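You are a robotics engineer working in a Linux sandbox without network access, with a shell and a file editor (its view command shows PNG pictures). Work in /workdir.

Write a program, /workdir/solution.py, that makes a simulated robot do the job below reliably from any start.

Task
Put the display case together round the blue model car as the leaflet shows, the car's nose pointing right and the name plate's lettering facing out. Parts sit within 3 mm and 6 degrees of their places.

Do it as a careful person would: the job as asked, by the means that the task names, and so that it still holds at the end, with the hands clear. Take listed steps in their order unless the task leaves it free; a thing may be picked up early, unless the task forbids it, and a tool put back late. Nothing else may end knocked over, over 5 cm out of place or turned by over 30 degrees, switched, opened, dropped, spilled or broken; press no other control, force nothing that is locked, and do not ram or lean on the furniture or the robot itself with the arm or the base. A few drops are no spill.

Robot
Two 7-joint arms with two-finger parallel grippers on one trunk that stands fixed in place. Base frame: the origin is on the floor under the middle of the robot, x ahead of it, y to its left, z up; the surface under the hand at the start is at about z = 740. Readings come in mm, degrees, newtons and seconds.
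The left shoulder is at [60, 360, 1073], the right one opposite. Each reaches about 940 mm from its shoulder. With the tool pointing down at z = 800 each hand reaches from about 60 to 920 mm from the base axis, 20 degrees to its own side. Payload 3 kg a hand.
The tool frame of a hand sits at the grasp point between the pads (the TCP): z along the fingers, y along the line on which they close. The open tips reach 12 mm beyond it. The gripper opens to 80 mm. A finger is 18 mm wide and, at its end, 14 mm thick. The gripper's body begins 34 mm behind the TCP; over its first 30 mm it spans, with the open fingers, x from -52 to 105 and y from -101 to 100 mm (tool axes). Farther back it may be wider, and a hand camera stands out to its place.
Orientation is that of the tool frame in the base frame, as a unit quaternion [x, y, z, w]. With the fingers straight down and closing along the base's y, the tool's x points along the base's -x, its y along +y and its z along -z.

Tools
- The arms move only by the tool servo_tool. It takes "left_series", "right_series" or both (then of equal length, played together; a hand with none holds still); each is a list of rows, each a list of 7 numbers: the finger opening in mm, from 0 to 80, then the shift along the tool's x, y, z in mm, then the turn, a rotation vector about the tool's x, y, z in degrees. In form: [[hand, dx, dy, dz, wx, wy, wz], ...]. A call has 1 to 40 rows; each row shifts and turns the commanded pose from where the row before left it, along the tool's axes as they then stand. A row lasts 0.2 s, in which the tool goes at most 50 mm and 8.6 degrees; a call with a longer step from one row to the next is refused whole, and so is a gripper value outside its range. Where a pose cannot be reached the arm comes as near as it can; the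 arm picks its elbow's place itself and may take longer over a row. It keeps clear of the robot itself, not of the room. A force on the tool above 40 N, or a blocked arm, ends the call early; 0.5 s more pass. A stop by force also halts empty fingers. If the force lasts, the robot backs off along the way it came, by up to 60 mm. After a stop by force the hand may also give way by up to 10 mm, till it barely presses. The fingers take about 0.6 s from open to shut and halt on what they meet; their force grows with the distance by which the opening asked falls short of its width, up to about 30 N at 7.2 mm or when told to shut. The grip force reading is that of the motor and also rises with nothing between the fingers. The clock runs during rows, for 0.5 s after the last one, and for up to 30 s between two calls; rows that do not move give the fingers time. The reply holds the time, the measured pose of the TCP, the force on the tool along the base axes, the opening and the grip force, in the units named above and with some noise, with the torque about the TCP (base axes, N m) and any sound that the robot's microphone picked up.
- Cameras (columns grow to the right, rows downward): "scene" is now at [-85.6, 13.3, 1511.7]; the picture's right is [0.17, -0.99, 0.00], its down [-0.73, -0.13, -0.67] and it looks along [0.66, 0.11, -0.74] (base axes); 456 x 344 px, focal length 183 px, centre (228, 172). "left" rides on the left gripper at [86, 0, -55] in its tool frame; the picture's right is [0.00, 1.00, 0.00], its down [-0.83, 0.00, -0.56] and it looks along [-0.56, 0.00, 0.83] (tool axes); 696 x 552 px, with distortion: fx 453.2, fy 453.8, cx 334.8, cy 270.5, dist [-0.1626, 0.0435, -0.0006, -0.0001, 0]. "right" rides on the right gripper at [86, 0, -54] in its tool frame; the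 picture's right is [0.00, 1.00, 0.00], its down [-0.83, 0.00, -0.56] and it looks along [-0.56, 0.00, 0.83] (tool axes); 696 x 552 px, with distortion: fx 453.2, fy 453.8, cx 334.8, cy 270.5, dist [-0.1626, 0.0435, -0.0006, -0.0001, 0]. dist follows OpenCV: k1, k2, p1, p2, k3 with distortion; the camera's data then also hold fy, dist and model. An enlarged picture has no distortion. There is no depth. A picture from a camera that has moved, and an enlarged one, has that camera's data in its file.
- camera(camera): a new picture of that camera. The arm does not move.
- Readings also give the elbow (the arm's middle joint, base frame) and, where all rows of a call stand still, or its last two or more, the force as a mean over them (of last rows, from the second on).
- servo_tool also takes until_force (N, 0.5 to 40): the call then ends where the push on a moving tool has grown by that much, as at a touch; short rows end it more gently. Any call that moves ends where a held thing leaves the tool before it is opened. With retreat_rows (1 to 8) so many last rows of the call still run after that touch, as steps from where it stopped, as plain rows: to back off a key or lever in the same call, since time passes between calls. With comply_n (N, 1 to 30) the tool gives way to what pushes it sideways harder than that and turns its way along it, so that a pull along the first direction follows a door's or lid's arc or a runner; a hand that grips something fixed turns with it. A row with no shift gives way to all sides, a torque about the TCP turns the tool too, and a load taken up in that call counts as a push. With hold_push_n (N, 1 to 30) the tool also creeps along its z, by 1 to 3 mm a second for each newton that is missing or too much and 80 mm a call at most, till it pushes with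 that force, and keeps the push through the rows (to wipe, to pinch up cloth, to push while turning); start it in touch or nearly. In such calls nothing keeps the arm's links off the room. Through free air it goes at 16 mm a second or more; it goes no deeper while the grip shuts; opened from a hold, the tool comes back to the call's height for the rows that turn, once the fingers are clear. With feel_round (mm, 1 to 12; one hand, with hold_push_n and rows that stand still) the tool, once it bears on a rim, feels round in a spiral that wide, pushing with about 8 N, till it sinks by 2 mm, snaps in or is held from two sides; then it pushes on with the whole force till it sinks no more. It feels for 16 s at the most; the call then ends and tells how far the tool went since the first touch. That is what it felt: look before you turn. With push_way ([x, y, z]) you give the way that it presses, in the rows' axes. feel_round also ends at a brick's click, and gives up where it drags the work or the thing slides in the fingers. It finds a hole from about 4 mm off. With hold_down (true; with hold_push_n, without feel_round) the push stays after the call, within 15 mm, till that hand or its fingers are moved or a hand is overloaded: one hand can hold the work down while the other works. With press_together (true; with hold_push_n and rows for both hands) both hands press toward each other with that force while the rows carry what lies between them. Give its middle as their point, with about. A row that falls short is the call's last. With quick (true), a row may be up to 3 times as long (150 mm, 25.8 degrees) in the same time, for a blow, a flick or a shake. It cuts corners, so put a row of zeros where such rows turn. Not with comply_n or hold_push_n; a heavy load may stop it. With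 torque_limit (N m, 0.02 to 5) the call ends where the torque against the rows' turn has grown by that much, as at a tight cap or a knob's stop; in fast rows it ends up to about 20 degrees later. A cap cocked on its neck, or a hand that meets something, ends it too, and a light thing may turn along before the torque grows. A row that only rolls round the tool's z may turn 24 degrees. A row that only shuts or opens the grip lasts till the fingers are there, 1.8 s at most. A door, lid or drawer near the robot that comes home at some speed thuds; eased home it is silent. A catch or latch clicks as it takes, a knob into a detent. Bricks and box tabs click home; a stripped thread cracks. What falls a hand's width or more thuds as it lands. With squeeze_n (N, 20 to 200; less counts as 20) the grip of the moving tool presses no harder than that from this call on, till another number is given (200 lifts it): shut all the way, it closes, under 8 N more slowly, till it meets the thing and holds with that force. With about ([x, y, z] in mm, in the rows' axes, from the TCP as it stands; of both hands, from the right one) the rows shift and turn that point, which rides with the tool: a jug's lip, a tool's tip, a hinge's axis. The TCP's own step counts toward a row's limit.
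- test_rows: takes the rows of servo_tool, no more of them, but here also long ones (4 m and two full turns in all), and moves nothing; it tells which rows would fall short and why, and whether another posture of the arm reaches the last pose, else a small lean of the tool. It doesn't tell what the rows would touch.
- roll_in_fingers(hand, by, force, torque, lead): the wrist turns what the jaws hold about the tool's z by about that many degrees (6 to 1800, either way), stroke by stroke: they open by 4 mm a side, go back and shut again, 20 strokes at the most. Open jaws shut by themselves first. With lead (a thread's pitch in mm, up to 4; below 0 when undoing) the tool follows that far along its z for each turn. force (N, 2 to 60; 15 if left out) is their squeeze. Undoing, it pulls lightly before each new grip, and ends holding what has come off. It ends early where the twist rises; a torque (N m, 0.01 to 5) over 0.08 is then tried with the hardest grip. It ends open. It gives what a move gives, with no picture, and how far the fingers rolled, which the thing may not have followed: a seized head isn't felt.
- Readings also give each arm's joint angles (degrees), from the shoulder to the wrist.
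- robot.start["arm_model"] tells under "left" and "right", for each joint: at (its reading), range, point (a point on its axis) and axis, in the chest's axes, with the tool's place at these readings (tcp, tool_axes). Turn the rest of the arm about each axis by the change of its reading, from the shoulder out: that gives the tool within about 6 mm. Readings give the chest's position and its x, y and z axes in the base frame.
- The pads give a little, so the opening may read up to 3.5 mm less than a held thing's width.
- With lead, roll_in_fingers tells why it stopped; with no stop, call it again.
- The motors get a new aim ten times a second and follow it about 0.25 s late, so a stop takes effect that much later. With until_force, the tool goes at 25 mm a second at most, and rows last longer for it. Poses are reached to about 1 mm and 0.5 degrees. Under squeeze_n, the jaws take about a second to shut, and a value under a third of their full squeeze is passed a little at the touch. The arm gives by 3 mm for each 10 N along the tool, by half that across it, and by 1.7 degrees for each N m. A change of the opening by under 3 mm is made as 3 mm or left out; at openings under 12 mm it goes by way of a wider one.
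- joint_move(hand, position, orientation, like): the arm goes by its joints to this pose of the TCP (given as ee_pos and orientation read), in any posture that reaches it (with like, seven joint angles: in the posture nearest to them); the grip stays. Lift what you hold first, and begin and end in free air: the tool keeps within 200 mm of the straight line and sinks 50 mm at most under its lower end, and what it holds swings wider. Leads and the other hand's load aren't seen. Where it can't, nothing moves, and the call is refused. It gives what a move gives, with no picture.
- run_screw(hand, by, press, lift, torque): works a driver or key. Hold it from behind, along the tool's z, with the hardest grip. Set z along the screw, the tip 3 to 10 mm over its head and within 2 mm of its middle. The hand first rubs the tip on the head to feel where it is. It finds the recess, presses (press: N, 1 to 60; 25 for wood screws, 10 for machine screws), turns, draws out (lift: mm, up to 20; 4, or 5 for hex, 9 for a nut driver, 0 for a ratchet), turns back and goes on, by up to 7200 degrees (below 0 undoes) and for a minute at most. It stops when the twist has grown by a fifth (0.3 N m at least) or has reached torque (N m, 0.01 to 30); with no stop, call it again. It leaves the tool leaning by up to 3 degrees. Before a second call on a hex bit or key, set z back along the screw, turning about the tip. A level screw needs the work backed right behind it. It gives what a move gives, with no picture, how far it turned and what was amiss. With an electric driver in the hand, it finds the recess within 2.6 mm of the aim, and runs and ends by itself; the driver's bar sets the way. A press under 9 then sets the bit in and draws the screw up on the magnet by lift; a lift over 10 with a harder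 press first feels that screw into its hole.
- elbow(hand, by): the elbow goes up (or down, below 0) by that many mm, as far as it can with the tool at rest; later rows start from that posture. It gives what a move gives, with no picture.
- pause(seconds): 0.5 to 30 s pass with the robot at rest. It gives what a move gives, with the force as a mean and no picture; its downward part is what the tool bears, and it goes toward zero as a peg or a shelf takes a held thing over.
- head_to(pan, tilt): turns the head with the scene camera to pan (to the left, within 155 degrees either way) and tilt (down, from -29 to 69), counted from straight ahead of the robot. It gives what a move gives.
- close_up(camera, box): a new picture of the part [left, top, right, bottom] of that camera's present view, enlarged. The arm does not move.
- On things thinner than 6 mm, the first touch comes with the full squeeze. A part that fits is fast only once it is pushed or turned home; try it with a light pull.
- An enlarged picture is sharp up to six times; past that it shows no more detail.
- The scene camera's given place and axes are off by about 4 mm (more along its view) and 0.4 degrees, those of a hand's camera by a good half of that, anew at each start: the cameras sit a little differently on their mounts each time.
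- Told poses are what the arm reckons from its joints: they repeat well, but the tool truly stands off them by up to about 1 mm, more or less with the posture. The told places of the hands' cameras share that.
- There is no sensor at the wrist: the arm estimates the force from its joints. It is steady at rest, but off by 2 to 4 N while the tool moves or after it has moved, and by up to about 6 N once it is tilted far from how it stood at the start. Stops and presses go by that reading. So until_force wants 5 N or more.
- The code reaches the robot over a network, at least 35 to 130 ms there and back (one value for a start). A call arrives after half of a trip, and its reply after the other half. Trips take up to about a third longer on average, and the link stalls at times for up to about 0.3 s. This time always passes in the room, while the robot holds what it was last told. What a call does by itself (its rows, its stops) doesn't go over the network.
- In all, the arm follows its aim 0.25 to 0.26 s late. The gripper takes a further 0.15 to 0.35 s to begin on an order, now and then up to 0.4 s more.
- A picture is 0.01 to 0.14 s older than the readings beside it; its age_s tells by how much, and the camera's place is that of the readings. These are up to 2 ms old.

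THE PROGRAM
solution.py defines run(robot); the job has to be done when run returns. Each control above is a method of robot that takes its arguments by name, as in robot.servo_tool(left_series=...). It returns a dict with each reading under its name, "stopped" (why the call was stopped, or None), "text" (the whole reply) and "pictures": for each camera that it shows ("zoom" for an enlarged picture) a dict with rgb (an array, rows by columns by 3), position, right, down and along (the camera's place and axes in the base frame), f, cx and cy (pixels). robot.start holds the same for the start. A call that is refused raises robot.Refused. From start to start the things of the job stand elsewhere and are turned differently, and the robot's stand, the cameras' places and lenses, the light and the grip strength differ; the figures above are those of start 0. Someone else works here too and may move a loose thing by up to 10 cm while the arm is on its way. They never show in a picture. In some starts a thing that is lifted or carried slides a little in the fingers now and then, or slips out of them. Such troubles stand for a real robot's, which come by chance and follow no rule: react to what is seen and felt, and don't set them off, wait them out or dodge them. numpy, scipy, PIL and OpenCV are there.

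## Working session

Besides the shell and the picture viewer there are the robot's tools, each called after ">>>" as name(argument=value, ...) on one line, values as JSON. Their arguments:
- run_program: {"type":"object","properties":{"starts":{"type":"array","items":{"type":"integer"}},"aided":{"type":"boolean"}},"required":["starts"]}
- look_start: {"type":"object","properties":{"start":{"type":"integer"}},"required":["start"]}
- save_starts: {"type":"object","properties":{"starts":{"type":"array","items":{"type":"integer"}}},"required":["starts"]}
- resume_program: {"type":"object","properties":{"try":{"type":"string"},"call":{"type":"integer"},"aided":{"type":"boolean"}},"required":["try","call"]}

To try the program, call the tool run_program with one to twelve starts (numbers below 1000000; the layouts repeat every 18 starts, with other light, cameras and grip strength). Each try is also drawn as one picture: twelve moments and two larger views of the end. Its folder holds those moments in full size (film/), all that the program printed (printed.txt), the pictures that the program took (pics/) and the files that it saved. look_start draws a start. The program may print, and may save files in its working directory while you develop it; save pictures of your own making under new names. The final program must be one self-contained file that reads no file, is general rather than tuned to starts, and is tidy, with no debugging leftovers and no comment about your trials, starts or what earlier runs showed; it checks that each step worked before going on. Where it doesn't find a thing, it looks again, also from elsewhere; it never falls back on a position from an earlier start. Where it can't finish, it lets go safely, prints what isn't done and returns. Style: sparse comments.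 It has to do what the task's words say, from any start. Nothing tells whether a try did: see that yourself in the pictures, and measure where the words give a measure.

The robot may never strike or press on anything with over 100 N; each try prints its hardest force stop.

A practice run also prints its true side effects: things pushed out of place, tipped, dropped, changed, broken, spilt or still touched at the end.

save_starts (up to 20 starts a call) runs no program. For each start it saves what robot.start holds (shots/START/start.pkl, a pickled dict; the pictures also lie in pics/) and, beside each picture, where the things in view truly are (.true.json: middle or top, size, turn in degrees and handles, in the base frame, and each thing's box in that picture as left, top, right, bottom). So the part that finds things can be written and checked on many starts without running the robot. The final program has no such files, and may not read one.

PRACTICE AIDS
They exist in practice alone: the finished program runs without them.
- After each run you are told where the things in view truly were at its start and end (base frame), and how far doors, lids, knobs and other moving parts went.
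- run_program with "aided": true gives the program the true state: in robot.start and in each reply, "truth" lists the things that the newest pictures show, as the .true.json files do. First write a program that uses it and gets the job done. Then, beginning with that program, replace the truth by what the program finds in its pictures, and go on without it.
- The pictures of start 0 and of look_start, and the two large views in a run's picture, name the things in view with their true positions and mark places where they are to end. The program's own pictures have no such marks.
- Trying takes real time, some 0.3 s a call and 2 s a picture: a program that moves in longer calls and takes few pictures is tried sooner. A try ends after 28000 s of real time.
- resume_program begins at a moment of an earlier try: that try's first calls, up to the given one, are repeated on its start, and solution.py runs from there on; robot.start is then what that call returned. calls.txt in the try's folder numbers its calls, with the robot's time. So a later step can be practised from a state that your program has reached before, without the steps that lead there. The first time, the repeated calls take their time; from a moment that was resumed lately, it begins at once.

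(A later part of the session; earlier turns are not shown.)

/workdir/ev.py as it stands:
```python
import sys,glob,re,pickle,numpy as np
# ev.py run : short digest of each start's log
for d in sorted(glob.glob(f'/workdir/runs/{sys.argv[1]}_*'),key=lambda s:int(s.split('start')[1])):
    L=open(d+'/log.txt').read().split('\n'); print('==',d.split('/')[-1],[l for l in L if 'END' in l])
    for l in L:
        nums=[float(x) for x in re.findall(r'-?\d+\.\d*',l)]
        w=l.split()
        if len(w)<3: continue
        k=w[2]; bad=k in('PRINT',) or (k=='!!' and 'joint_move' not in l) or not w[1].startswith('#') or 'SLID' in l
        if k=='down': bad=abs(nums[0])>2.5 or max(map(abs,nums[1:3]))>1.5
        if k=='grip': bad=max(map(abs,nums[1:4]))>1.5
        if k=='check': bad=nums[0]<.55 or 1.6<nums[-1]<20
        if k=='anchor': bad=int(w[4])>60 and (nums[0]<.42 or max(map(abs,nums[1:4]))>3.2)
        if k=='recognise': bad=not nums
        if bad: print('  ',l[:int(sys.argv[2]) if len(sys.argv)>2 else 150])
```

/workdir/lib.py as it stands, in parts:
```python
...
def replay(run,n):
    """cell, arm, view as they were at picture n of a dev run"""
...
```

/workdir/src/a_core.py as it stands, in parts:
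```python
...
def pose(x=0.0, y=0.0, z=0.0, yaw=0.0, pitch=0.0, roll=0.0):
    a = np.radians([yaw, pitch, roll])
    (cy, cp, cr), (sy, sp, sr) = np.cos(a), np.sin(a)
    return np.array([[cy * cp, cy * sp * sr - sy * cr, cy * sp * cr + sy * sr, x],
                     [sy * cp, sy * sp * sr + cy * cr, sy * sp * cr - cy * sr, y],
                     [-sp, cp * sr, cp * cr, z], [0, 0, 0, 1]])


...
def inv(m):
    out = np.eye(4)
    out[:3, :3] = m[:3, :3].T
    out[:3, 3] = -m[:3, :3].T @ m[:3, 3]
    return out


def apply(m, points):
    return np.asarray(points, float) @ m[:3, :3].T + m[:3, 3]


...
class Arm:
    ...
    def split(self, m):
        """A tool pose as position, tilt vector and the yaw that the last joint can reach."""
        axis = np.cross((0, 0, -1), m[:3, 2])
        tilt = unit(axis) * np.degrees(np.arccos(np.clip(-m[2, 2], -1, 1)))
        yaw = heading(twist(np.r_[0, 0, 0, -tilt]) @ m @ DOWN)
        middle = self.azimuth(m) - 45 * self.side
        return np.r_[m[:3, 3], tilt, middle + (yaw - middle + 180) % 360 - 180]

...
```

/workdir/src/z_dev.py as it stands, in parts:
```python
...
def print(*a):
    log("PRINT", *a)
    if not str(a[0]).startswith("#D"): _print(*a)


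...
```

```bash
cd /workdir && python3 ev.py 021 190 | grep -v "no clear way" | head -70
```

```text
== 021_start2 [' 436 #66 END elbow -371.00 cpu 25.69']
    436 #66 PRINT The display case is complete.
== 021_start4 [' 425 #86 END elbow -550.80 cpu 27.36']
    265 #41 anchor right 197 0.67 [ 1.07 0.71 -3.25 0.63 0.39 -0.07] [0.58 0.29 0.32]
    280 #44 inspect long pane 138 [0.72 0.49] [ 1.01 -0.47 0.31 -0.09 -0.23 0.04] SLID 0.11 [-10.61 2.11 -0.42]
    286 #46 down True 42.73 [ 0.01 0.37 42.73 -0.29 0.74 0.29] [0.4 1.1 2.7]
    288 #46 PRINT the long pane did not go home
    295 #48 inspect long pane 157 [0.45 0.19] [ 0.64 -0.44 0.42 -0.03 1.04 0.17] SLID 0.11 [-10.63 6.26 0.08]
    296 #50 inspect long pane 188 [0.45 0.29] [ 0.05 0.2 0.77 -0. 1.51 -0.03] SLID 0.02 [-12.17 5.44 0.09]
    298 #52 inspect long pane 198 [0.35 0.27] [0.04 0.2 0.53 0.26 0.81 0.18] SLID 0.05 [-12.55 4.85 -0.59]
    299 #54 inspect long pane 206 [0.36 0.28] [0.1 0.34 0.75 0.14 1.3 0.3 ] SLID 0.04 [-8.05 5.18 -0.21]
    306 #54 down True 38.96 [-0.39 -0.62 38.96 -0.18 0.25 -0.32] [ 1.3 -1.9 2. ]
    308 #54 PRINT the long pane did not go home
    315 #56 inspect long pane 213 [0.4 0.24] [0.47 0.05 0.42 0.16 1.42 0.04] SLID 0.07 [-10.74 6.56 -0.72]
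    316 #58 inspect long pane 220 [0.42 0.23] [ 0.26 0.19 0.51 -0.01 0.77 -0.06] SLID 0.08 [-11.39 5.97 -0.96]
    318 #60 inspect long pane 198 [0.44 0.21] [-0.21 -0.37 0.04 0.06 0.69 -0.09] SLID 0.01 [-11.52 4.61 -0.66]
    320 #62 inspect long pane 225 [0.44 0.21] [ 0.32 0.35 0.75 -0.04 0.23 -0.1 ] SLID 0.06 [-11.91 5.03 -1.14]
    326 #62 down True 35.46 [ 0.4 -1.1 35.46 -0.34 -0.22 -0.15] [ 0.6 -0.8 1.3]
    328 #62 PRINT the long pane did not go home
    330 #64 inspect long pane 227 [0.43 0.32] [-0.45 -0.06 0.35 0.02 -0.52 0.04] SLID 0.05 [ 0.2 8.02 -0.9 ]
    332 #66 inspect long pane 230 [0.44 0.32] [-0.9 0.13 -0.26 -0.04 -0.35 0.01] SLID 0.06 [-0.7 6.58 -0.51]
    333 #68 inspect long pane 234 [0.47 0.31] [-0.94 -0.01 -0.14 0.02 -0.23 -0.03] SLID 0.07 [-1.06 6.57 -0.29]
    335 #70 inspect long pane 237 [0.49 0.27] [-0.75 -0.13 0.95 0.02 -0.27 -0.01] SLID 0.09 [-1.18 7.34 -0.19]
    345 #70 down True 9.06 [ 0.56 0.1 9.06 -0.06 0.01 0.19] [0.2 0. 3.3]
    348 #70 PRINT the long pane did not go home
    355 #72 inspect long pane 218 [0.49 0.32] [-0.05 -0.03 0.03 -0.06 -0.3 -0.03] SLID 0.02 [-2.55 6.38 -0.25]
    356 #74 inspect long pane 222 [0.44 0.31] [-0.98 -0.14 -0.31 -0.01 -0.26 -0.05] SLID 0.04 [-1.97 5.23 0.06]
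    358 #76 inspect long pane 226 [0.46 0.3 ] [-0.56 -0.09 0.34 -0.14 -0.54 -0.1 ] SLID 0.05 [-0.82 7.1 -0.61]
    359 #78 inspect long pane 224 [0.42 0.27] [ 0.86 -0.18 -0.44 -0.04 0.42 0.04] SLID 0.09 [-1.59 6.98 0.08]
    368 #78 down False -7.11 [ 1.11 0.17 -7.11 0.17 0.03 -0.16] [ 0.9 -1. 2.2]
    371 #78 PRINT the long pane did not go home
    378 #80 inspect long pane 222 [0.41 0.3 ] [ 0.5 -0.09 0.27 -0.01 -0.24 0.02] SLID 0.07 [ 1.11 7.82 -0.49]
    379 #82 inspect long pane 224 [0.44 0.31] [-0.63 0.16 0.17 -0.3 -0.51 -0.07] SLID 0.05 [-0.67 7.24 -0.55]
    381 #84 inspect long pane 222 [0.38 0.31] [-0.41 -0.21 -0. 0.14 -0.25 0.02] SLID 0.07 [-0.81 6.72 -0.25]
    382 #86 inspect long pane 222 [0.35 0.33] [-0.66 -0.13 0.26 0.01 0.15 -0. ] SLID 0.06 [-3.38 6.78 0.17]
    392 #86 down False -7.68 [-0.64 -1.07 -7.68 0.03 0.2 0.11] [-0.6 -0.6 -0.3]
    395 #86 PRINT the long pane did not go home
    395 #86 PRINT Stopped: the long pane could not be brought to its place
    409 #86 !! servo_tool right None ["right hand out of reach, approached as far as the arm can: row 8 (row 8: the arm would meet the robot's body; short by 6.0 mm and 0.0 degrees)"] [303.4 83
    409 #86 PRINT the right arm fell short
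    410 #86 !! servo_tool right None ["right hand out of reach, approached as far as the arm can: row 1 (row 1: the arm would meet the robot's body; short by 3.0 mm and 0.0 degrees)"] [303.5 83
    411 #86 !! servo_tool right None ['heard: thud'] [303.6 83.4 802.5] [ 48.5 51.7 35. 127.8 -113.7 114.2 -105.3]
    411 #86 !! servo_tool right None ["right hand out of reach, approached as far as the arm can: row 1 (row 1: the arm would meet the robot's body; short by 3.0 mm and 0.0 degrees)", 'heard: t
    425 #86 PRINT Not done: long pane, short pane, short pane, lid, name plate
== 021_start7 [' 486 #74 END elbow -424.10 cpu 25.83']
    178 #28 !! servo_tool left None ['left hand out of reach, approached as far as the arm can: row 5 (row 5: the arm would meet the other arm; short by 8.0 mm and 1.0 degrees)'] [ 441.3 -117.7
    178 #28 PRINT the left arm fell short
    179 #28 !! servo_tool left None ['left hand out of reach, approached as far as the arm can: row 1 (row 1: the arm would meet the other arm; short by 6.0 mm and 1.0 degrees)'] [ 440.7 -118.1
    179 #28 PRINT the left arm fell short
    180 #28 !! servo_tool left None ['left hand out of reach, approached as far as the arm can: row 1 (row 1: the arm would meet the other arm; short by 8.0 mm and 1.0 degrees)'] [ 440.6 -118. 
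    180 #28 PRINT the left arm fell short
    180 #28 !! servo_tool left None ['left hand out of reach, approached as far as the arm can: row 1 (row 1: the arm would meet the other arm; short by 6.0 mm and 1.0 degrees)'] [ 440.7 -118.8
    180 #28 PRINT the left arm fell short
    202 #31 inspect car 175 [0.34] [ 0.21 -0.54 0.86 1.19 -1.12 0.67] SLID 0.08 [ 0.83 0.96 -1.29]
    204 #32 inspect car 175 [0.3] [-0.19 -0.81 1.25 0.96 -0.88 1.37] SLID 0.12 [ 0.51 1.11 -1.41]
    205 #33 inspect car 175 [0.29] [-0.02 -0.91 1.17 0.69 -0.79 1.48] SLID 0.11 [ 0.64 1. -1.27]
    206 #34 inspect car 175 [0.32] [-0.05 -0.17 1.96 0.42 0.29 -0.28] SLID 0.09 [ 0.55 1. -1.32]
    273 #44 inspect long pane 140 [0.42 0.29] [-0.45 -0.1 -0.69 0.11 -0.23 -0.2 ] SLID 0.14 [-0.96 16.34 0.07]
    313 #51 inspect long pane 140 [0.5 0.36] [-0.8 -0.63 -0.48 0.07 -0.8 -0.29] SLID 0.07 [-2.86 -2.66 0.48]
    432 #69 anchor left 415 0.39 [-0.42 -0.07 -0.01 0.08 0.06 0.1 ] [0.1 0.09 0.11]
    463 #73 anchor left 543 0.40 [-0.61 0.25 -1.69 0.11 -0. -0.01] [0.18 0.33 0.39]
    486 #74 !! servo_tool right stopped in row 18 (right hand): the arm was blocked (forearm on something outside); the commanded pose is now the measured one ['the right forearm leant on somet
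    486 #74 PRINT the right arm was stopped: stopped in row 18 (right hand): the arm was blocked (forearm on something outside); the commanded pose is now the measured one
    486 #74 PRINT The display case is complete.
== 021_start9 [' 468 #73 END elbow -441.00 cpu 35.61']
    395 #66 down True 8.58 [-0.31 -0.3 8.58 0.02 0.06 -0.19] [-2.1 0.7 0.6]
    396 #66 PRINT the name plate did not go home
    413 #70 down True 2.65 [-0.2 0.11 2.65 -0.15 0.06 -0.02] [0.5 0.3 0.9]
    418 #71 anchor right 156 0.63 [-2.29 0.28 -3.56 -0.05 0.07 0.11] [0.07 0.71 0.41]
    418 #71 check 47 0.73 [ 1.57 -3.37 1.9 0.49 0.68 -0.33] 4.17
```

```bash
cd /workdir && cat sh.py; grep -n "#4[1-7] " runs/021_start4/log.txt | cut -c1-200; cat > tr.py <<'E'
from lib import *
# tr.py RUN name n... : truth of things relative to belief
run=sys.argv[1]
for n in map(int,sys.argv[3:]):
    c,a=replay(run,n); d=c.d
    print(n,d['arm'],[(np.round(np.array(t['centre'])-c.kit[:3,3],1).tolist(),t['yaw'],t['tilt']) for t in d['truth'] if sys.argv[2] in t['name']],'| belief',[np.round(apply(inv(c.kit),p.pose[:3,3]),1).tolist() for p in c.parts if sys.argv[2].split()[0] in p.name and p.pose is not None and not p.seated])
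E
python3 tr.py 021_start4 long 41 42 43 44 45 46 47 48
```

```text
from lib import *
# sh.py run scale cols n n n ...   (overlay of the world model after anchoring; env RAW=1: none)
run,sc,cols=sys.argv[1],float(sys.argv[2]),int(sys.argv[3]); ims=[]
for n in sys.argv[4:]:
    c,arm=replay(run,int(n)); v=c.anchored(arm) if not os.environ.get('RAW') else c.look(arm)
    if arm.load: arm.load.pose=arm.pose@arm.held
    im=draw(v,[] if os.environ.get('RAW') else [c.plinth]+[p for p in c.parts if p.pose is not None],sc,gain=1.2)
    ims.append(label(im,n))
save('/workdir/tmp/m.png',ims,cols,False)
105: 265 #41 anchor right 197 0.67 [ 1.07 0.71 -3.25 0.63 0.39 -0.07] [0.58 0.29 0.32]
106: 265 #41 pick long pane right 71 [0.8] [ 1.03 -0.49 1.52 -0.54 -0.14 -0.12]
107: 266 #42 pick long pane right 142 [0.84 0.72] [ 0.05 -0.17 0.3 -0.16 -0.07 -0.02]
108: 270 #42 grip 3.00 [ 0.17 -0.05 -0.2 0.15 0.14 0.02]
109: 280 #43 anchor right 222 0.65 [-0.62 -1.42 -1.2 -0.01 -0.07 -0.04] [0.11 0.4 0.27]
110: 280 #44 anchor left 589 0.61 [ 1.2 0.47 0.28 -0.03 -0.09 0.08] [0.3 0.26 0.49]
111: 280 #44 inspect long pane 138 [0.72 0.49] [ 1.01 -0.47 0.31 -0.09 -0.23 0.04] SLID 0.11 [-10.61 2.11 -0.42]
112: 281 #45 anchor right 244 0.66 [ 0.11 0.28 0.21 -0.06 0.06 -0.07] [0.1 0.4 0.27]
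113: 281 #46 anchor left 588 0.62 [ 0.03 -0.05 0.1 0.01 -0.06 -0. ] [0.3 0.26 0.48]
114: 281 #46 inspect long pane 138 [0.79 0.51] [-0.02 0.03 -0.13 -0.03 -0.04 -0.02]  -0.01 [-9.7 1.11 -0.09]
115: 283 #46 hover [0.68 0.4 0.41]
116: 286 #46 down True 42.73 [ 0.01 0.37 42.73 -0.29 0.74 0.29] [0.4 1.1 2.7]
117: 288 #46 PRINT the long pane did not go home
118: 295 #47 anchor right 226 0.65 [-0.33 -1.2 -1.04 -0.03 -0.02 -0.08] [0.11 0.44 0.28]
41 right [([63.7, -1.3, 33.9], 90.0, 0), ([32.7, -215.3, 11.9], 0.0, 0)] | belief [[33.0, -215.0, 12.0]]
42 right [([63.7, -1.3, 33.9], 90.0, 0), ([32.7, -215.3, 11.9], 0.0, 0)] | belief [[34.0, -215.5, 13.5]]
43 right [([63.7, -1.3, 33.9], 90.0, 0), ([-43.3, -3.3, 117.9], 90.0, 0)] | belief [[-43.9, -0.1, 117.3]]
44 left [([63.7, -1.3, 33.9], 90.0, 0), ([-43.3, -3.3, 117.9], 90.0, 0)] | belief [[-43.9, -0.1, 117.3]]
45 right [([63.7, -1.3, 33.9], 90.0, 0), ([-45.3, -16.3, 117.9], 90.0, 0)] | belief [[-44.0, -0.6, 117.1]]
46 left [([63.7, -1.3, 33.9], 90.0, 0), ([-45.3, -16.3, 117.9], 90.0, 0)] | belief [[-44.0, -0.6, 117.1]]
47 right [([63.7, -1.3, 33.9], 90.0, 0), ([-43.3, -20.3, 119.9], 90.0, 14)] | belief [[-43.9, -0.3, 116.5]]
48 left [([63.7, -1.3, 33.9], 90.0, 0), ([-43.3, -20.3, 119.9], 90.0, 14)] | belief [[-43.9, -0.3, 116.5]]
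```

```bash
cd /workdir && python3 sh.py 021_start4 1 2 43 44 45 46
```

```text
anchor right 222 0.6502495822257883 [-0.62 -1.42 -1.2  -0.01 -0.07 -0.04] [0.11 0.4  0.27]
anchor left 589 0.6122991062251079 [ 1.2   0.47  0.28 -0.03 -0.09  0.08] [0.3  0.26 0.49]
anchor right 244 0.656638030392522 [ 0.11  0.28  0.21 -0.06  0.06 -0.07] [0.1  0.4  0.27]
anchor left 588 0.6204878820452111 [ 0.03 -0.05  0.1   0.01 -0.06 -0.  ] [0.3  0.26 0.48]
```

View /workdir/tmp/m.png

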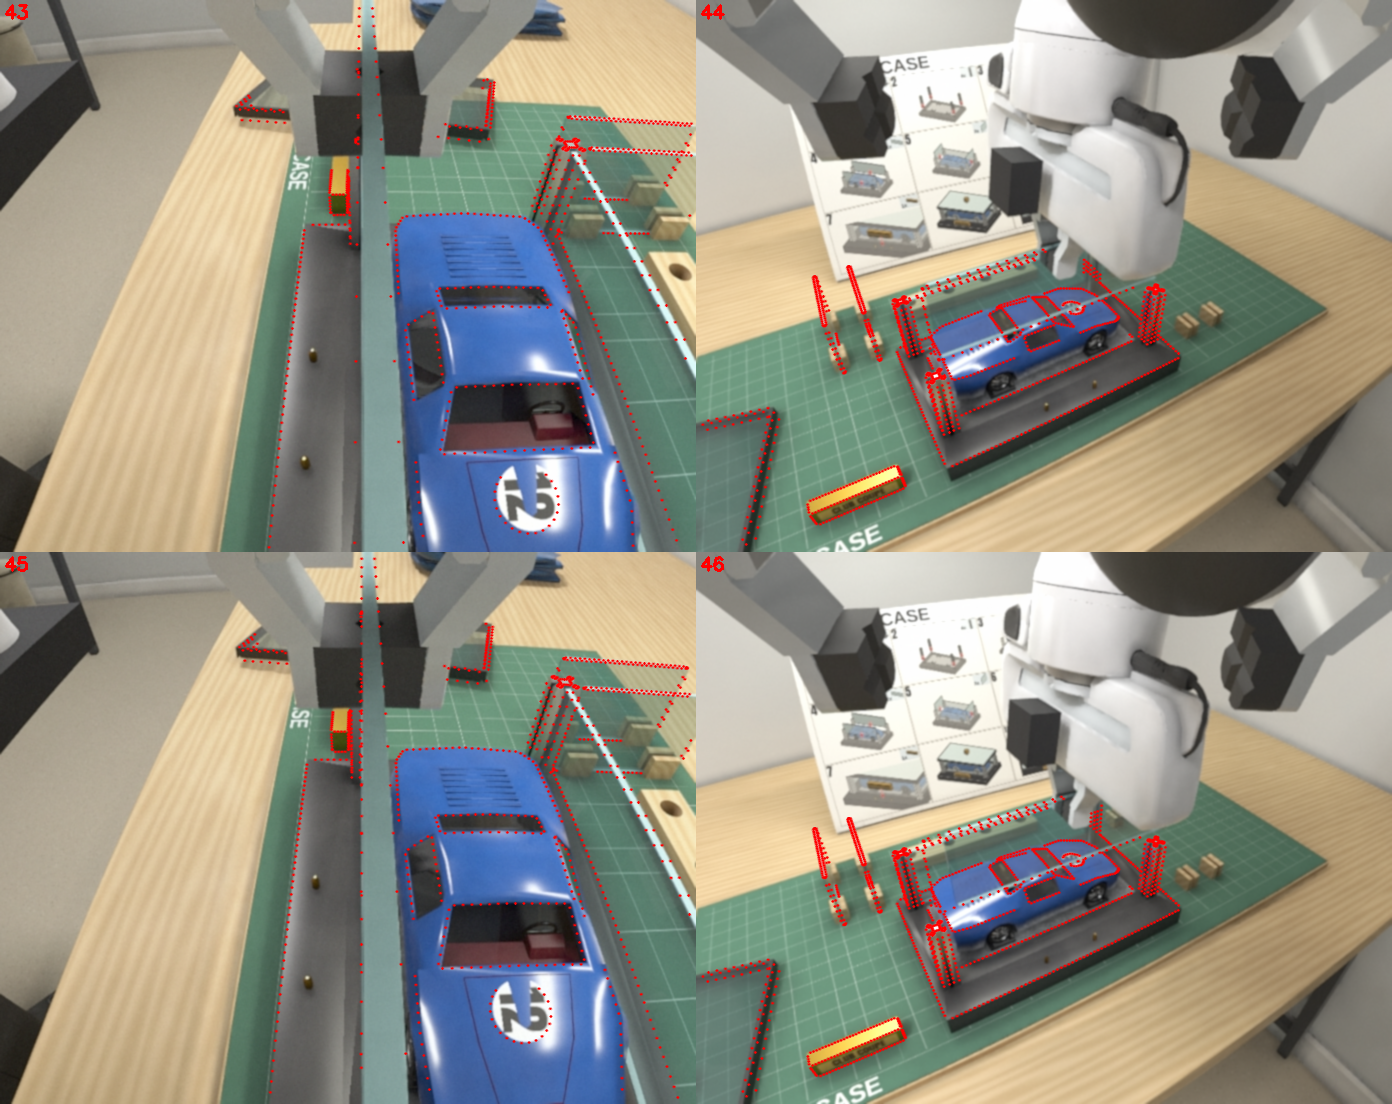

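```bash
cd /workdir && grep -n "#4[1-7] \|#5[0-3] " runs/021_start7/log.txt | grep -v anchor | cut -c1-170; python3 tr.py 021_start7 long 41 42 43 45 49 50 52| cut -c1-200;  python3 ev.py 021 210 | sed -n '/start9/,$p' | grep -v "no clear way" | head -30
```

```text
125: 257 #41 pick long pane right 54 [0.78] [ 0.29 0.13 -0.2 -0. -0.04 -0.02]
126: 259 #42 pick long pane right 98 [0.78 0.71] [ 0.32 -0.01 -0.47 0. -0.11 -0.01]
127: 263 #42 grip 3.00 [-0.12 0.03 0.07 0.15 -0.13 0.16]
130: 273 #44 inspect long pane 140 [0.42 0.29] [-0.45 -0.1 -0.69 0.11 -0.23 -0.2 ] SLID 0.14 [-0.96 16.34 0.07]
133: 275 #46 inspect long pane 143 [0.42 0.47] [ 0.12 0.04 0.19 0.09 -0.05 -0.02]  0.01 [ 0.22 0.35 -0.06]
134: 277 #46 hover [0.64 0.21 1.03]
135: 283 #46 down True 0.62 [ 0.27 -0.59 0.62 0.06 -0.06 -0.01] [ 0.5 0.9 -0.2]
137: 288 #47 check 48 0.92 [-0.42 -0. -0.41 0.12 -0.15 -0. ] 0.59
138: 288 #47 plan long pane right 0.48 0.27 [490.95 -99.03 810.58 0.03 -8. 0. 0.22]
145: 313 #51 inspect long pane 140 [0.5 0.36] [-0.8 -0.63 -0.48 0.07 -0.8 -0.29] SLID 0.07 [-2.86 -2.66 0.48]
148: 314 #53 inspect long pane 138 [0.39 0.48] [ 0.41 0.03 0.39 -0.09 -0.01 -0.03]  0.02 [ 1.58 1.59 -0.26]
149: 316 #53 hover [1.23 0.11 0.33]
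150: 316 #53 hover [0.51 0.19 0.51]
151: 323 #53 down True 1.19 [ 0.35 0.18 1.19 -0.12 0.01 -0.01] [ 0.3 -0.5 -0.3]
41 right [([32.9, -175.8, 11.4], 0.0, 0), ([32.9, -215.8, 11.4], 0.0, 0)] | belief [[33.0, -175.0, 12.0], [33.0, -215.0, 12.0]]
42 right [([32.9, -175.8, 11.4], 0.0, 0), ([32.9, -215.8, 11.4], 0.0, 0)] | belief [[33.3, -174.9, 11.8], [33.0, -215.0, 12.0]]
43 right [([63.9, -1.8, 99.4], 90.0, 1), ([32.9, -215.8, 11.4], 0.0, 0)] | belief [[63.6, -0.3, 116.7], [33.0, -215.0, 12.0]]
45 right [([63.9, -0.8, 115.4], 90.0, 0), ([32.9, -215.8, 11.4], 0.0, 0)] | belief [[63.7, -0.2, 117.2], [33.0, -215.0, 12.0]]
49 right [([63.9, 0.2, 33.4], 90.0, 0), ([32.9, -215.8, 11.4], 0.0, 0)] | belief [[33.4, -215.2, 12.1]]
50 right [([63.9, 0.2, 33.4], 90.0, 0), ([-44.1, -1.8, 118.4], 90.0, 0)] | belief [[-44.5, -0.2, 117.2]]
52 right [([63.9, 0.2, 33.4], 90.0, 0), ([-43.1, -1.8, 115.4], 90.0, 0)] | belief [[-44.5, -0.5, 117.2]]
== 021_start9 [' 468 #73 END elbow -441.00 cpu 35.61']
    395 #66 down True 8.58 [-0.31 -0.3 8.58 0.02 0.06 -0.19] [-2.1 0.7 0.6]
    396 #66 PRINT the name plate did not go home
    413 #70 down True 2.65 [-0.2 0.11 2.65 -0.15 0.06 -0.02] [0.5 0.3 0.9]
    418 #71 anchor right 156 0.63 [-2.29 0.28 -3.56 -0.05 0.07 0.11] [0.07 0.71 0.41]
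    418 #71 check 47 0.73 [ 1.57 -3.37 1.9 0.49 0.68 -0.33] 4.17
    444 #73 PRINT Stopped: the name plate could not be brought to its place
    468 #73 PRINT Not done: name plate
== 021_start14 [' 482 #77 END elbow -368.20 cpu 27.18']
     81 #15 inspect corner post 109 [0.46] [ 0.44 0.09 0.86 0.06 0.56 -0.02] SLID 0.17 [0.18 1.84 0.39]
    128 #23 check 103 0.45 [-0.59 -0.08 0.09 0.23 -0.25 0.48] 0.60
    209 #36 inspect car 214 [0.51] [ 0.07 -1.23 -0.01 0.11 -0.08 -0.06] SLID 0.08 [ 0.91 -0.18 -0.25]
    210 #37 inspect car 213 [0.5] [-0. -1.31 0.37 0.19 -0.09 -0.07] SLID 0.08 [ 0.81 0.21 -0.26]
    211 #38 inspect car 214 [0.51] [-0.2 -1.31 0.45 0.17 -0.11 -0.03] SLID 0.08 [ 0.6 0.3 -0.28]
    212 #39 inspect car 214 [0.51] [-0.19 -1.31 0.36 0.16 -0.1 -0.03] SLID 0.08 [ 0.6 0.21 -0.27]
    423 #68 anchor left 330 0.41 [ 0.18 0.44 -0.08 0.1 0.25 0.11] [0.1 0.13 0.1 ]
    462 #74 inspect name plate 148 [0.75 0.07] [-0.08 0.22 0.74 0.1 0.18 -0.18] SLID 0.05 [-0.42 1.01 2. ]
    463 #75 anchor left 95 0.32 [ 0.11 0.15 -1.68 0.04 0.06 0.05] [0.19 0.65 0.18]
    482 #77 PRINT The display case is complete.
== 021_start16 [' 425 #60 END elbow -367.00 cpu 21.67']
    393 #58 inspect name plate 143 [0.45 0.02] [ 2.09 0.32 1.05 -0.44 0.56 -0.45] SLID 0.08 [10.33 -5.43 7.93]
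    400 #60 down True 11.15 [-0.83 -2.03 11.15 0.13 -0.05 0.04] [-2.7 -0.9 -1. ]
    401 #60 PRINT the name plate did not go home
    401 #60 PRINT Stopped: the name plate cannot be set down as it is held
    401 #60 PRINT the name plate cannot be set down as it is held
    425 #60 PRINT Not done: name plate
```

```bash
cd /workdir && grep -n "#6[2-9] \|#7[01] " runs/021_start9/log.txt | grep -v "no clear" | cut -c1-170; python3 tr.py 021_start9 name 63 64 65 66 67 69 70 71| cut -c1-200; grep -n "#5[4-9] \|#60 " runs/021_start16/log.txt | cut -c1-170;  python3 tr.py 021_start16 name 55 56 57 58 59 60; python3 sh.py 021_start16 1 2 56 57 58 59 >/dev/null
```

```text
157: 388 #62 anchor left 571 0.56 [-0.07 0.07 -0.04 0.02 -0.04 -0.01] [0.1 0.15 0.22]
158: 388 #62 inspect name plate 77 [0.07 0.01] [ 0.95 0.03 1.23 -0.29 -0.08 0.12]  -0.00 [ 3.49 -0.58 1.8 ]
159: 390 #63 anchor right 57 0.19 [ 1.63 -0.04 -0.02 -0. 0.01 0.06] [0.14 1.45 1.46]
160: 390 #64 anchor left 572 0.55 [ 0.12 -0.02 -0.16 0.01 -0.03 0.02] [0.1 0.15 0.22]
161: 390 #64 inspect name plate 104 [0.45 0.01] [-0.37 0.08 -1.03 -0.1 0.09 -0.16]  -0.01 [ 3.15 0.17 -0.22]
162: 391 #65 anchor right 58 0.16 [ 1.65 0.22 -0.1 0. 0. 0.08] [0.15 1.48 1.46]
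163: 391 #66 anchor left 572 0.55 [ 0.01 0.02 0. -0. -0.01 -0.01] [0.1 0.15 0.22]
164: 391 #66 inspect name plate 105 [0.43 0.02] [-0.52 0.07 -0.99 -0.16 -0.04 -0.05]  -0.26 [2.31 1.03 1.27]
165: 393 #66 hover [0.14 0.54 0.32]
166: 395 #66 down True 8.58 [-0.31 -0.3 8.58 0.02 0.06 -0.19] [-2.1 0.7 0.6]
167: 396 #66 PRINT the name plate did not go home
168: 408 #67 anchor right 57 0.13 [ 1.45 0.57 -0.23 0.01 -0.01 0.05] [0.16 1.46 1.46]
169: 408 #68 anchor left 562 0.55 [ 1.25 0.04 -1.32 0.03 -0.24 -0.03] [0.1 0.15 0.22]
170: 408 #68 inspect name plate 109 [0.08 0.39] [ 0.94 0.06 0.96 -0.13 -0.01 -0.13]  -0.01 [ 3.79 -0.85 1.07]
171: 410 #69 anchor right 57 0.15 [ 1.49 0.46 -0.18 0.01 -0. 0.03] [0.16 1.47 1.46]
172: 410 #70 anchor left 569 0.55 [ 0.07 -0.01 -0.13 0.01 -0.03 0.01] [0.1 0.15 0.22]
173: 410 #70 inspect name plate 129 [0.45 0.46] [-0.82 -0. -1.15 -0.11 -0.06 0.15]  -0.17 [ 4.8 -0.05 2.59]
174: 412 #70 hover [0.23 0.01 0.11]
175: 413 #70 down True 2.65 [-0.2 0.11 2.65 -0.15 0.06 -0.02] [0.5 0.3 0.9]
176: 418 #71 anchor right 156 0.63 [-2.29 0.28 -3.56 -0.05 0.07 0.11] [0.07 0.71 0.41]
177: 418 #71 check 47 0.73 [ 1.57 -3.37 1.9 0.49 0.68 -0.33] 4.17
178: 418 #71 plan name plate left 0.80 3.60 [387.04 11.46 791.9 0.26 -29.32 0. -0.48]
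179: 427 #71 follow left 20 -741.55 (20.20 -754.15) 1 [ 47.6 -4.6 -25.4 141.2 24.3 48.4 -114.8]
180: 428 #71 !! joint_move left None [] [465.3 146.7 962.1] [ 56.1 -5. -33.8 141.2 23.3 48.1 -114.1]
63 right [([-71.1, 0.1, 30.5], -90.0, 1)] | belief [[-68.0, 0.1, 30.6]]
64 left [([-71.1, 0.1, 30.5], -90.0, 1)] | belief [[-68.0, 0.1, 30.6]]
65 right [([-71.1, 0.1, 30.5], -90.0, 1)] | belief [[-67.9, 0.1, 30.6]]
66 left [([-71.1, 0.1, 30.5], -90.0, 1)] | belief [[-67.9, 0.1, 30.6]]
67 right [([-71.1, 0.1, 30.5], -90.0, 1)] | belief [[-67.7, 0.1, 30.8]]
69 right [([-71.1, 0.1, 30.5], -90.0, 1)] | belief [[-67.7, 0.1, 30.8]]
70 left [([-71.1, 0.1, 30.5], -90.0, 1)] | belief [[-67.7, 0.1, 30.8]]
71 right [([-68.1, 0.1, 9.5], -90.0, 0)] | belief [[-68.0, 0.0, 9.0]]
148: 360 #54 anchor left 410 0.53 [ 0.14 -0.28 -0.18 -0. -0.05 -0.01] [0.09 0.09 0.1 ]
149: 360 #54 check 210 0.80 [-0.4 0.14 -0.06 0.07 -0.08 0.13] 0.42
150: 360 #54 plan name plate right 1.49 4.10 [377.43 224.77 756.1 -1.16 -14.95 -0. -4.43]
151: 369 #55 anchor right 174 0.70 [ 0.4 0.92 -0.28 -0.02 -0.01 -0.07] [1.18 0.25 0.67]
152: 369 #55 pick name plate right 107 [0.97] [ 0.21 0.02 -0.27 0.01 -0.01 0.06]
153: 371 #56 pick name plate right 214 [0.96 0.85] [ 0.14 -0.11 -0.15 0.07 -0.06 0.02]
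154: 376 #56 grip 75.60 [-0.24 0.17 -0.05 -0.09 0.13 -0.26]
155: 393 #57 anchor right 336 0.51 [ 2.48 -2.13 0.69 -0.14 0.29 -0.21] [0.1 0.18 0.13]
156: 393 #58 anchor left 595 0.52 [ 0.89 -0.43 0.79 -0.17 0.05 0.04] [0.14 0.32 0.36]
157: 393 #58 inspect name plate 143 [0.45 0.02] [ 2.09 0.32 1.05 -0.44 0.56 -0.45] SLID 0.08 [10.33 -5.43 7.93]
158: 394 #59 anchor right 183 0.50 [-0.39 0.18 -0.01 -0.06 -0.01 -0.06] [0.1 0.21 0.28]
159: 394 #60 anchor left 542 0.51 [ 0.33 -0.01 0.15 -0.01 -0.05 0.08] [0.17 0.32 0.37]
160: 394 #60 inspect name plate 145 [0.61 0.34] [-0.49 0.15 -0.28 -0.01 -0.24 0.14]  -0.02 [10.7 -7.42 -3.62]
161: 396 #60 hover [1.77 0.73 0.28]
162: 397 #60 hover [1.77 0.73 0.28]
163: 398 #60 hover [1.67 0.73 0.18]
164: 400 #60 down True 11.15 [-0.83 -2.03 11.15 0.13 -0.05 0.04] [-2.7 -0.9 -1. ]
165: 401 #60 PRINT the name plate did not go home
166: 401 #60 PRINT Stopped: the name plate cannot be set down as it is held
167: 401 #60 PRINT the name plate cannot be set down as it is held
168: 407 #60 follow right 31 -0.40 (62.96 62.96) 3 [ 55.2 35.7 14.6 123.3 -104.6 68. -25.7]
169: 408 #60 !! joint_move right None [] [383.05 115.66 805.24] [ 46.3 37.7 24.1 123.6 -107.8 73.3 -26.6]
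170: 409 #60 !! joint_move right None [] [382.25 116.05 805.73] [ 37. 40.9 33.8 124.1 -111.6 78.9 -28.3]
171: 410 #60 !! joint_move right None [] [382.75 115.95 805.54] [ 26.8 46.4 44.2 124.7 -116.9 86. -31.1]
172: 425 #60 PRINT Not done: name plate
173: 425 #60 END elbow -367.00 cpu 21.67
55 right [([-124.0, 108.7, -26.1], 85.0, 90)] | belief [[-123.8, 109.3, -25.7]]
56 right [([-124.0, 108.7, -26.1], 85.0, 90)] | belief [[-123.6, 109.3, -26.0]]
57 right [([-68.0, -0.3, 31.9], -90.0, 0)] | belief [[-68.1, 0.0, 31.2]]
58 left [([-68.0, -0.3, 31.9], -90.0, 0)] | belief [[-68.1, 0.0, 31.2]]
59 right [([-65.0, -1.3, 19.9], -90.0, 8)] | belief [[-68.3, 0.0, 31.6]]
60 left [([-65.0, -1.3, 19.9], -90.0, 8)] | belief [[-68.3, 0.0, 31.6]]
```

View /workdir/tmp/m.png

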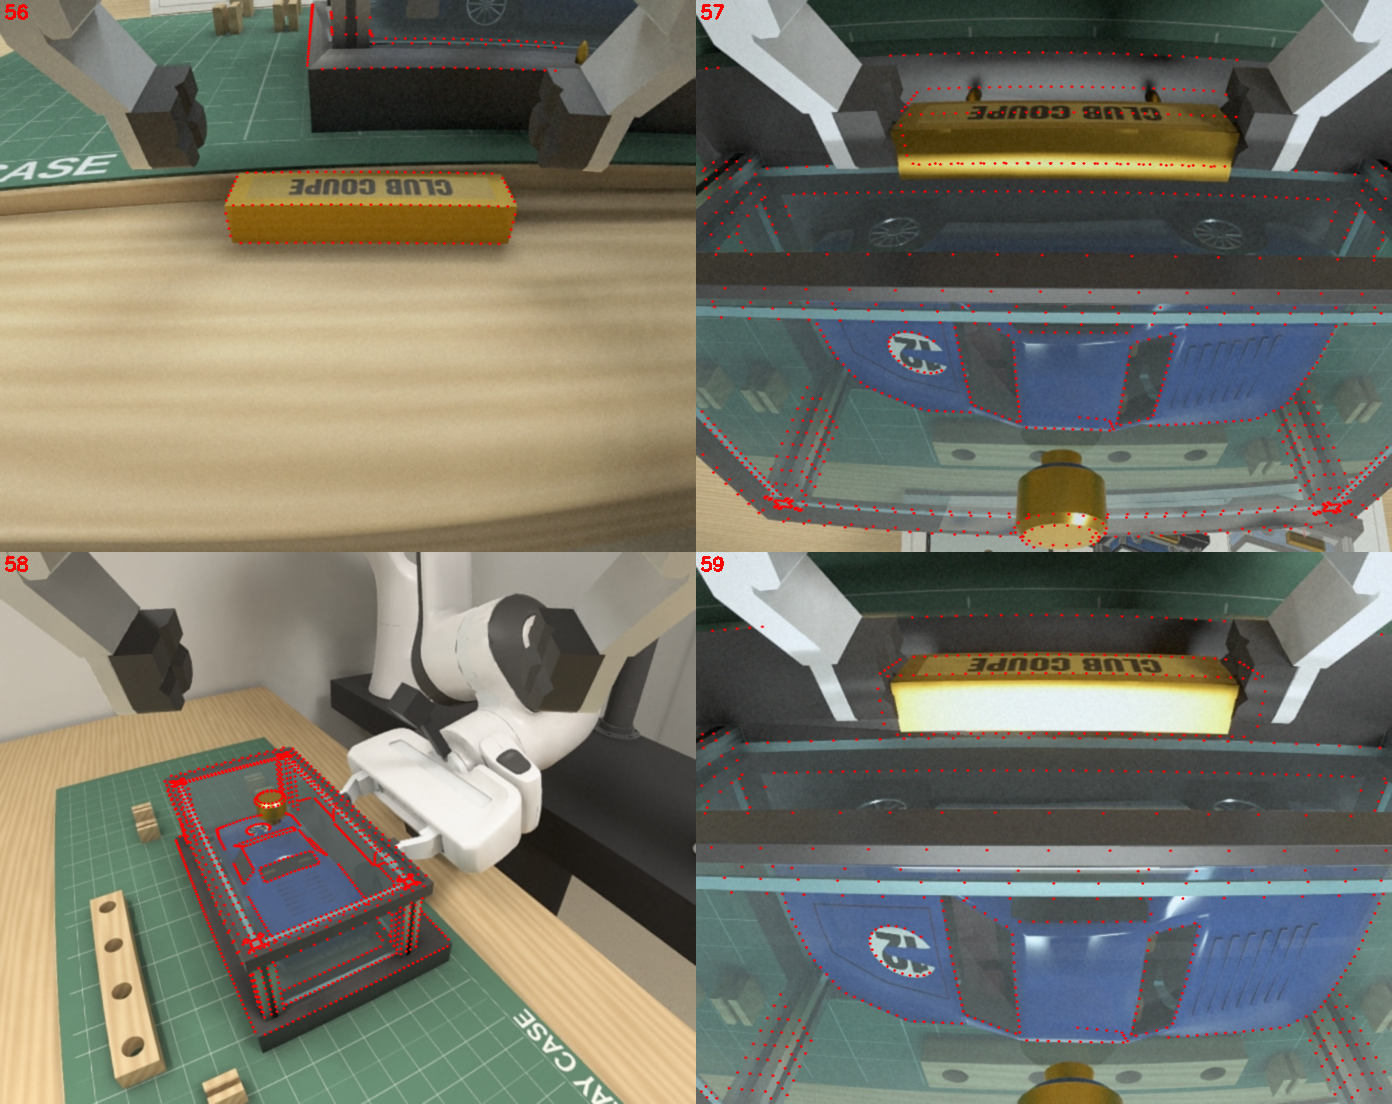

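```bash
cd /workdir && grep -n "#5[7-9] \|#6[01] " runs/021_start9/log.txt | cut -c1-170; python3 tr.py 021_start9 name 59 60 61 62;  python3 sh.py 021_start9 1 2 60 61 62 71 >/dev/null
```

```text
149: 368 #57 anchor right 86 0.68 [ 0.34 -2.57 0.46 0. -0.04 0. ] [0.23 0.24 0.77]
150: 368 #57 pick name plate right 107 [0.65] [-0.22 0.21 0.01 0.56 0.43 0.2 ]
151: 370 #58 pick name plate right 214 [0.7 0.72] [0.03 0. 0.2 0.17 0.13 0.01]
152: 375 #58 grip 75.10 [ 0.48 -0.63 0.62 0.01 0.21 -0.19]
153: 387 #59 anchor right 9 0.11 [ 1.76 -0.3 -0. 0. 0.01 0.15] [0.76 1.7 1.5 ]
154: 387 #60 anchor left 565 0.55 [ 1.29 -0.07 -1.47 0.05 -0.24 -0.04] [0.1 0.15 0.22]
155: 387 #60 inspect name plate 104 [0.45 0. ] [-0.44 -0.01 -1.18 -0.01 0.22 0.09]  0.00 [-3.72 0.86 -2.17]
156: 388 #61 anchor right 9 0.26 [ 1.87 -0.33 -0. 0. 0. 0.17] [0.74 1.69 1.5 ]
59 right [([-71.1, 0.1, 30.5], -91.0, 1)] | belief [[-67.6, 0.0, 30.4]]
60 left [([-71.1, 0.1, 30.5], -91.0, 1)] | belief [[-67.6, 0.0, 30.4]]
61 right [([-71.1, 0.1, 30.5], -90.0, 1)] | belief [[-67.6, -0.0, 31.5]]
62 left [([-71.1, 0.1, 30.5], -90.0, 1)] | belief [[-67.6, -0.0, 31.5]]
```

View /workdir/tmp/m.png

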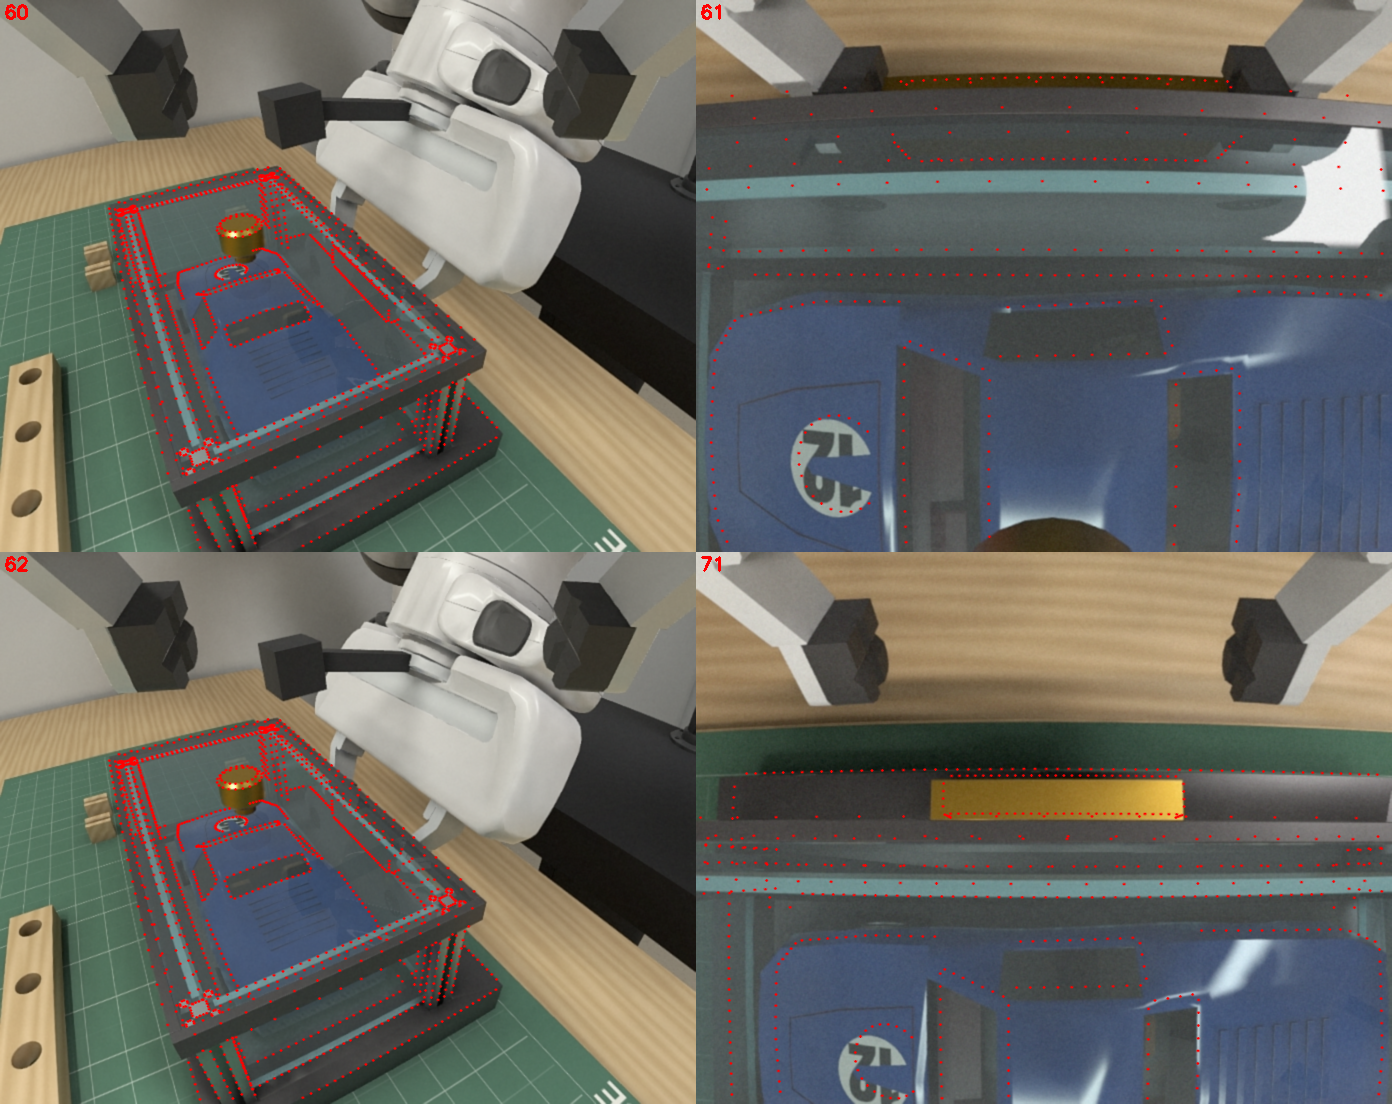

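```bash
cd /workdir && tail -22 runs/021_start7/log.txt | cut -c1-330 | grep -v anchor; echo; tail -16 runs/021_start9/log.txt | cut -c1-200| head -9; for s in 2 7 14; do grep "plan name" runs/021_start$s/log.txt; done; python3 sh.py 021_start2 1 2 62 63 64 66 >/dev/null
```

```text
 451 #71 !! joint_move right None [] [391.4 315.1 802.3] [ 52.2 56.3 22.2 78.5 -62.9 52.5 107. ]
 452 #71 !! joint_move right None [] [391.8 315.1 802. ] [ 58.8 54.5 12.6 79.1 -54.5 48.3 104.4]
 453 #71 !! joint_move right None [] [391.4 315. 802.3] [ 65.4 53.5 3.4 80. -46. 44.6 101.3]
 454 #71 !! joint_move right None [] [391.8 314.9 801.3] [ 71.1 53.5 -4.3 80.6 -38.5 42. 98.2]
 463 #73 inspect name plate 139 [0.84 0.01] [-0.32 -0.21 0.04 0.61 -0.4 -0.14]  -0.04 [ 7.76 -5.39 4.33]
 464 #73 hover [0.62 0.09 0.19]
 466 #73 down True -0.04 [-0.31 -0.26 -0.04 0.08 0.01 0.02] [ 0. 0.4 -0.2]
 471 #74 check 107 0.78 [-0.8 0.38 0.35 0.03 -0.69 0. ] 0.96
 476 #74 follow right 15 -13.95 (134.36 126.91) 6 [ 73.2 23.6 -14.1 128.6 -58.9 23.3 114.8]
 477 #74 !! joint_move right None [] [358.07 115.57 836.57] [ 63.1 23.1 -3.6 128. -64. 26.6 117.7]
 478 #74 !! joint_move right None [] [357.77 115.57 836.47] [ 57.9 23.1 1.8 127.7 -66.3 28.2 118.8]
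 479 #74 !! joint_move right None [] [358.07 115.37 836.37] [ 57.9 23.1 1.8 127.8 -66.2 28.2 118.8]
 480 #74 !! joint_move right None [] [358.07 115.37 836.37] [ 57.9 23.1 1.8 127.8 -66.2 28.2 118.8]
 481 #74 !! joint_move right None [] [358.07 115.37 836.37] [ 57.9 23.1 1.8 127.8 -66.2 28.2 118.8]
 481 #74 !! joint_move right None [] [358.07 115.37 836.37] [ 57.9 23.1 1.8 127.8 -66.2 28.2 118.8]
 486 #74 !! servo_tool right stopped in row 18 (right hand): the arm was blocked (forearm on something outside); the commanded pose is now the measured one ['the right forearm leant on something, up to 24 N'] [ 413.45 -187.28 1020.72] [ 40.9 -27.4 -14.5 155.1 -12.7 46.2 35.6]
 486 #74 PRINT the right arm was stopped: stopped in row 18 (right hand): the arm was blocked (forearm on something outside); the commanded pose is now the measured one
 486 #74 PRINT The display case is complete.
 486 #74 END elbow -424.10 cpu 25.83

 427 #71 follow left 20 -741.55 (20.20 -754.15) 1 [ 47.6 -4.6 -25.4 141.2 24.3 48.4 -114.8]
 428 #71 !! joint_move left None [] [465.3 146.7 962.1] [ 56.1 -5. -33.8 141.2 23.3 48.1 -114.1]
 436 #72 anchor left 278 0.71 [ 1.21 0.59 -0.42 0.05 -0.02 -0.16] [0.13 0.18 0.09]
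 436 #72 pick name plate left 107 [0.83] [-1.65 3.5 -1.73 -0.45 -1.02 0.46]
 437 #73 pick name plate left 214 [0.83 0.89] [ 0.08 0.09 -0.2 0.02 0.07 0.04]
 442 #73 grip 75.50 [-0.19 -0.23 -0.14 0.01 0.02 0.09]
 444 #73 PRINT no clear way for the left hand
 444 #73 PRINT no clear way for the left hand
 444 #73 PRINT no clear way for the left hand
  40 #8 plan name plate left 0.68 3.60 [625.75 276.4 769.85 -0.01 -0. -0. 80.56]
 385 #61 plan name plate left 0.84 3.60 [494.12 276.35 759.18 0.09 -29.98 0. 0.15]
  45 #8 plan name plate left 1.35 1.00 [439.5 283.59 764.62 -0.01 0. 0. 0.17]
 432 #69 plan name plate right 1.52 4.10 [391.52 315.71 772.24 -0.66 -29.4 -0. -1.59]
  34 #8 plan name plate left 1.19 1.00 [639.7 282.78 763.86 0. 0.01 0. -0.11]
 431 #70 plan name plate left 0.88 3.60 [493.28 275.48 758.39 0.11 -30.22 0. 0.12]
```

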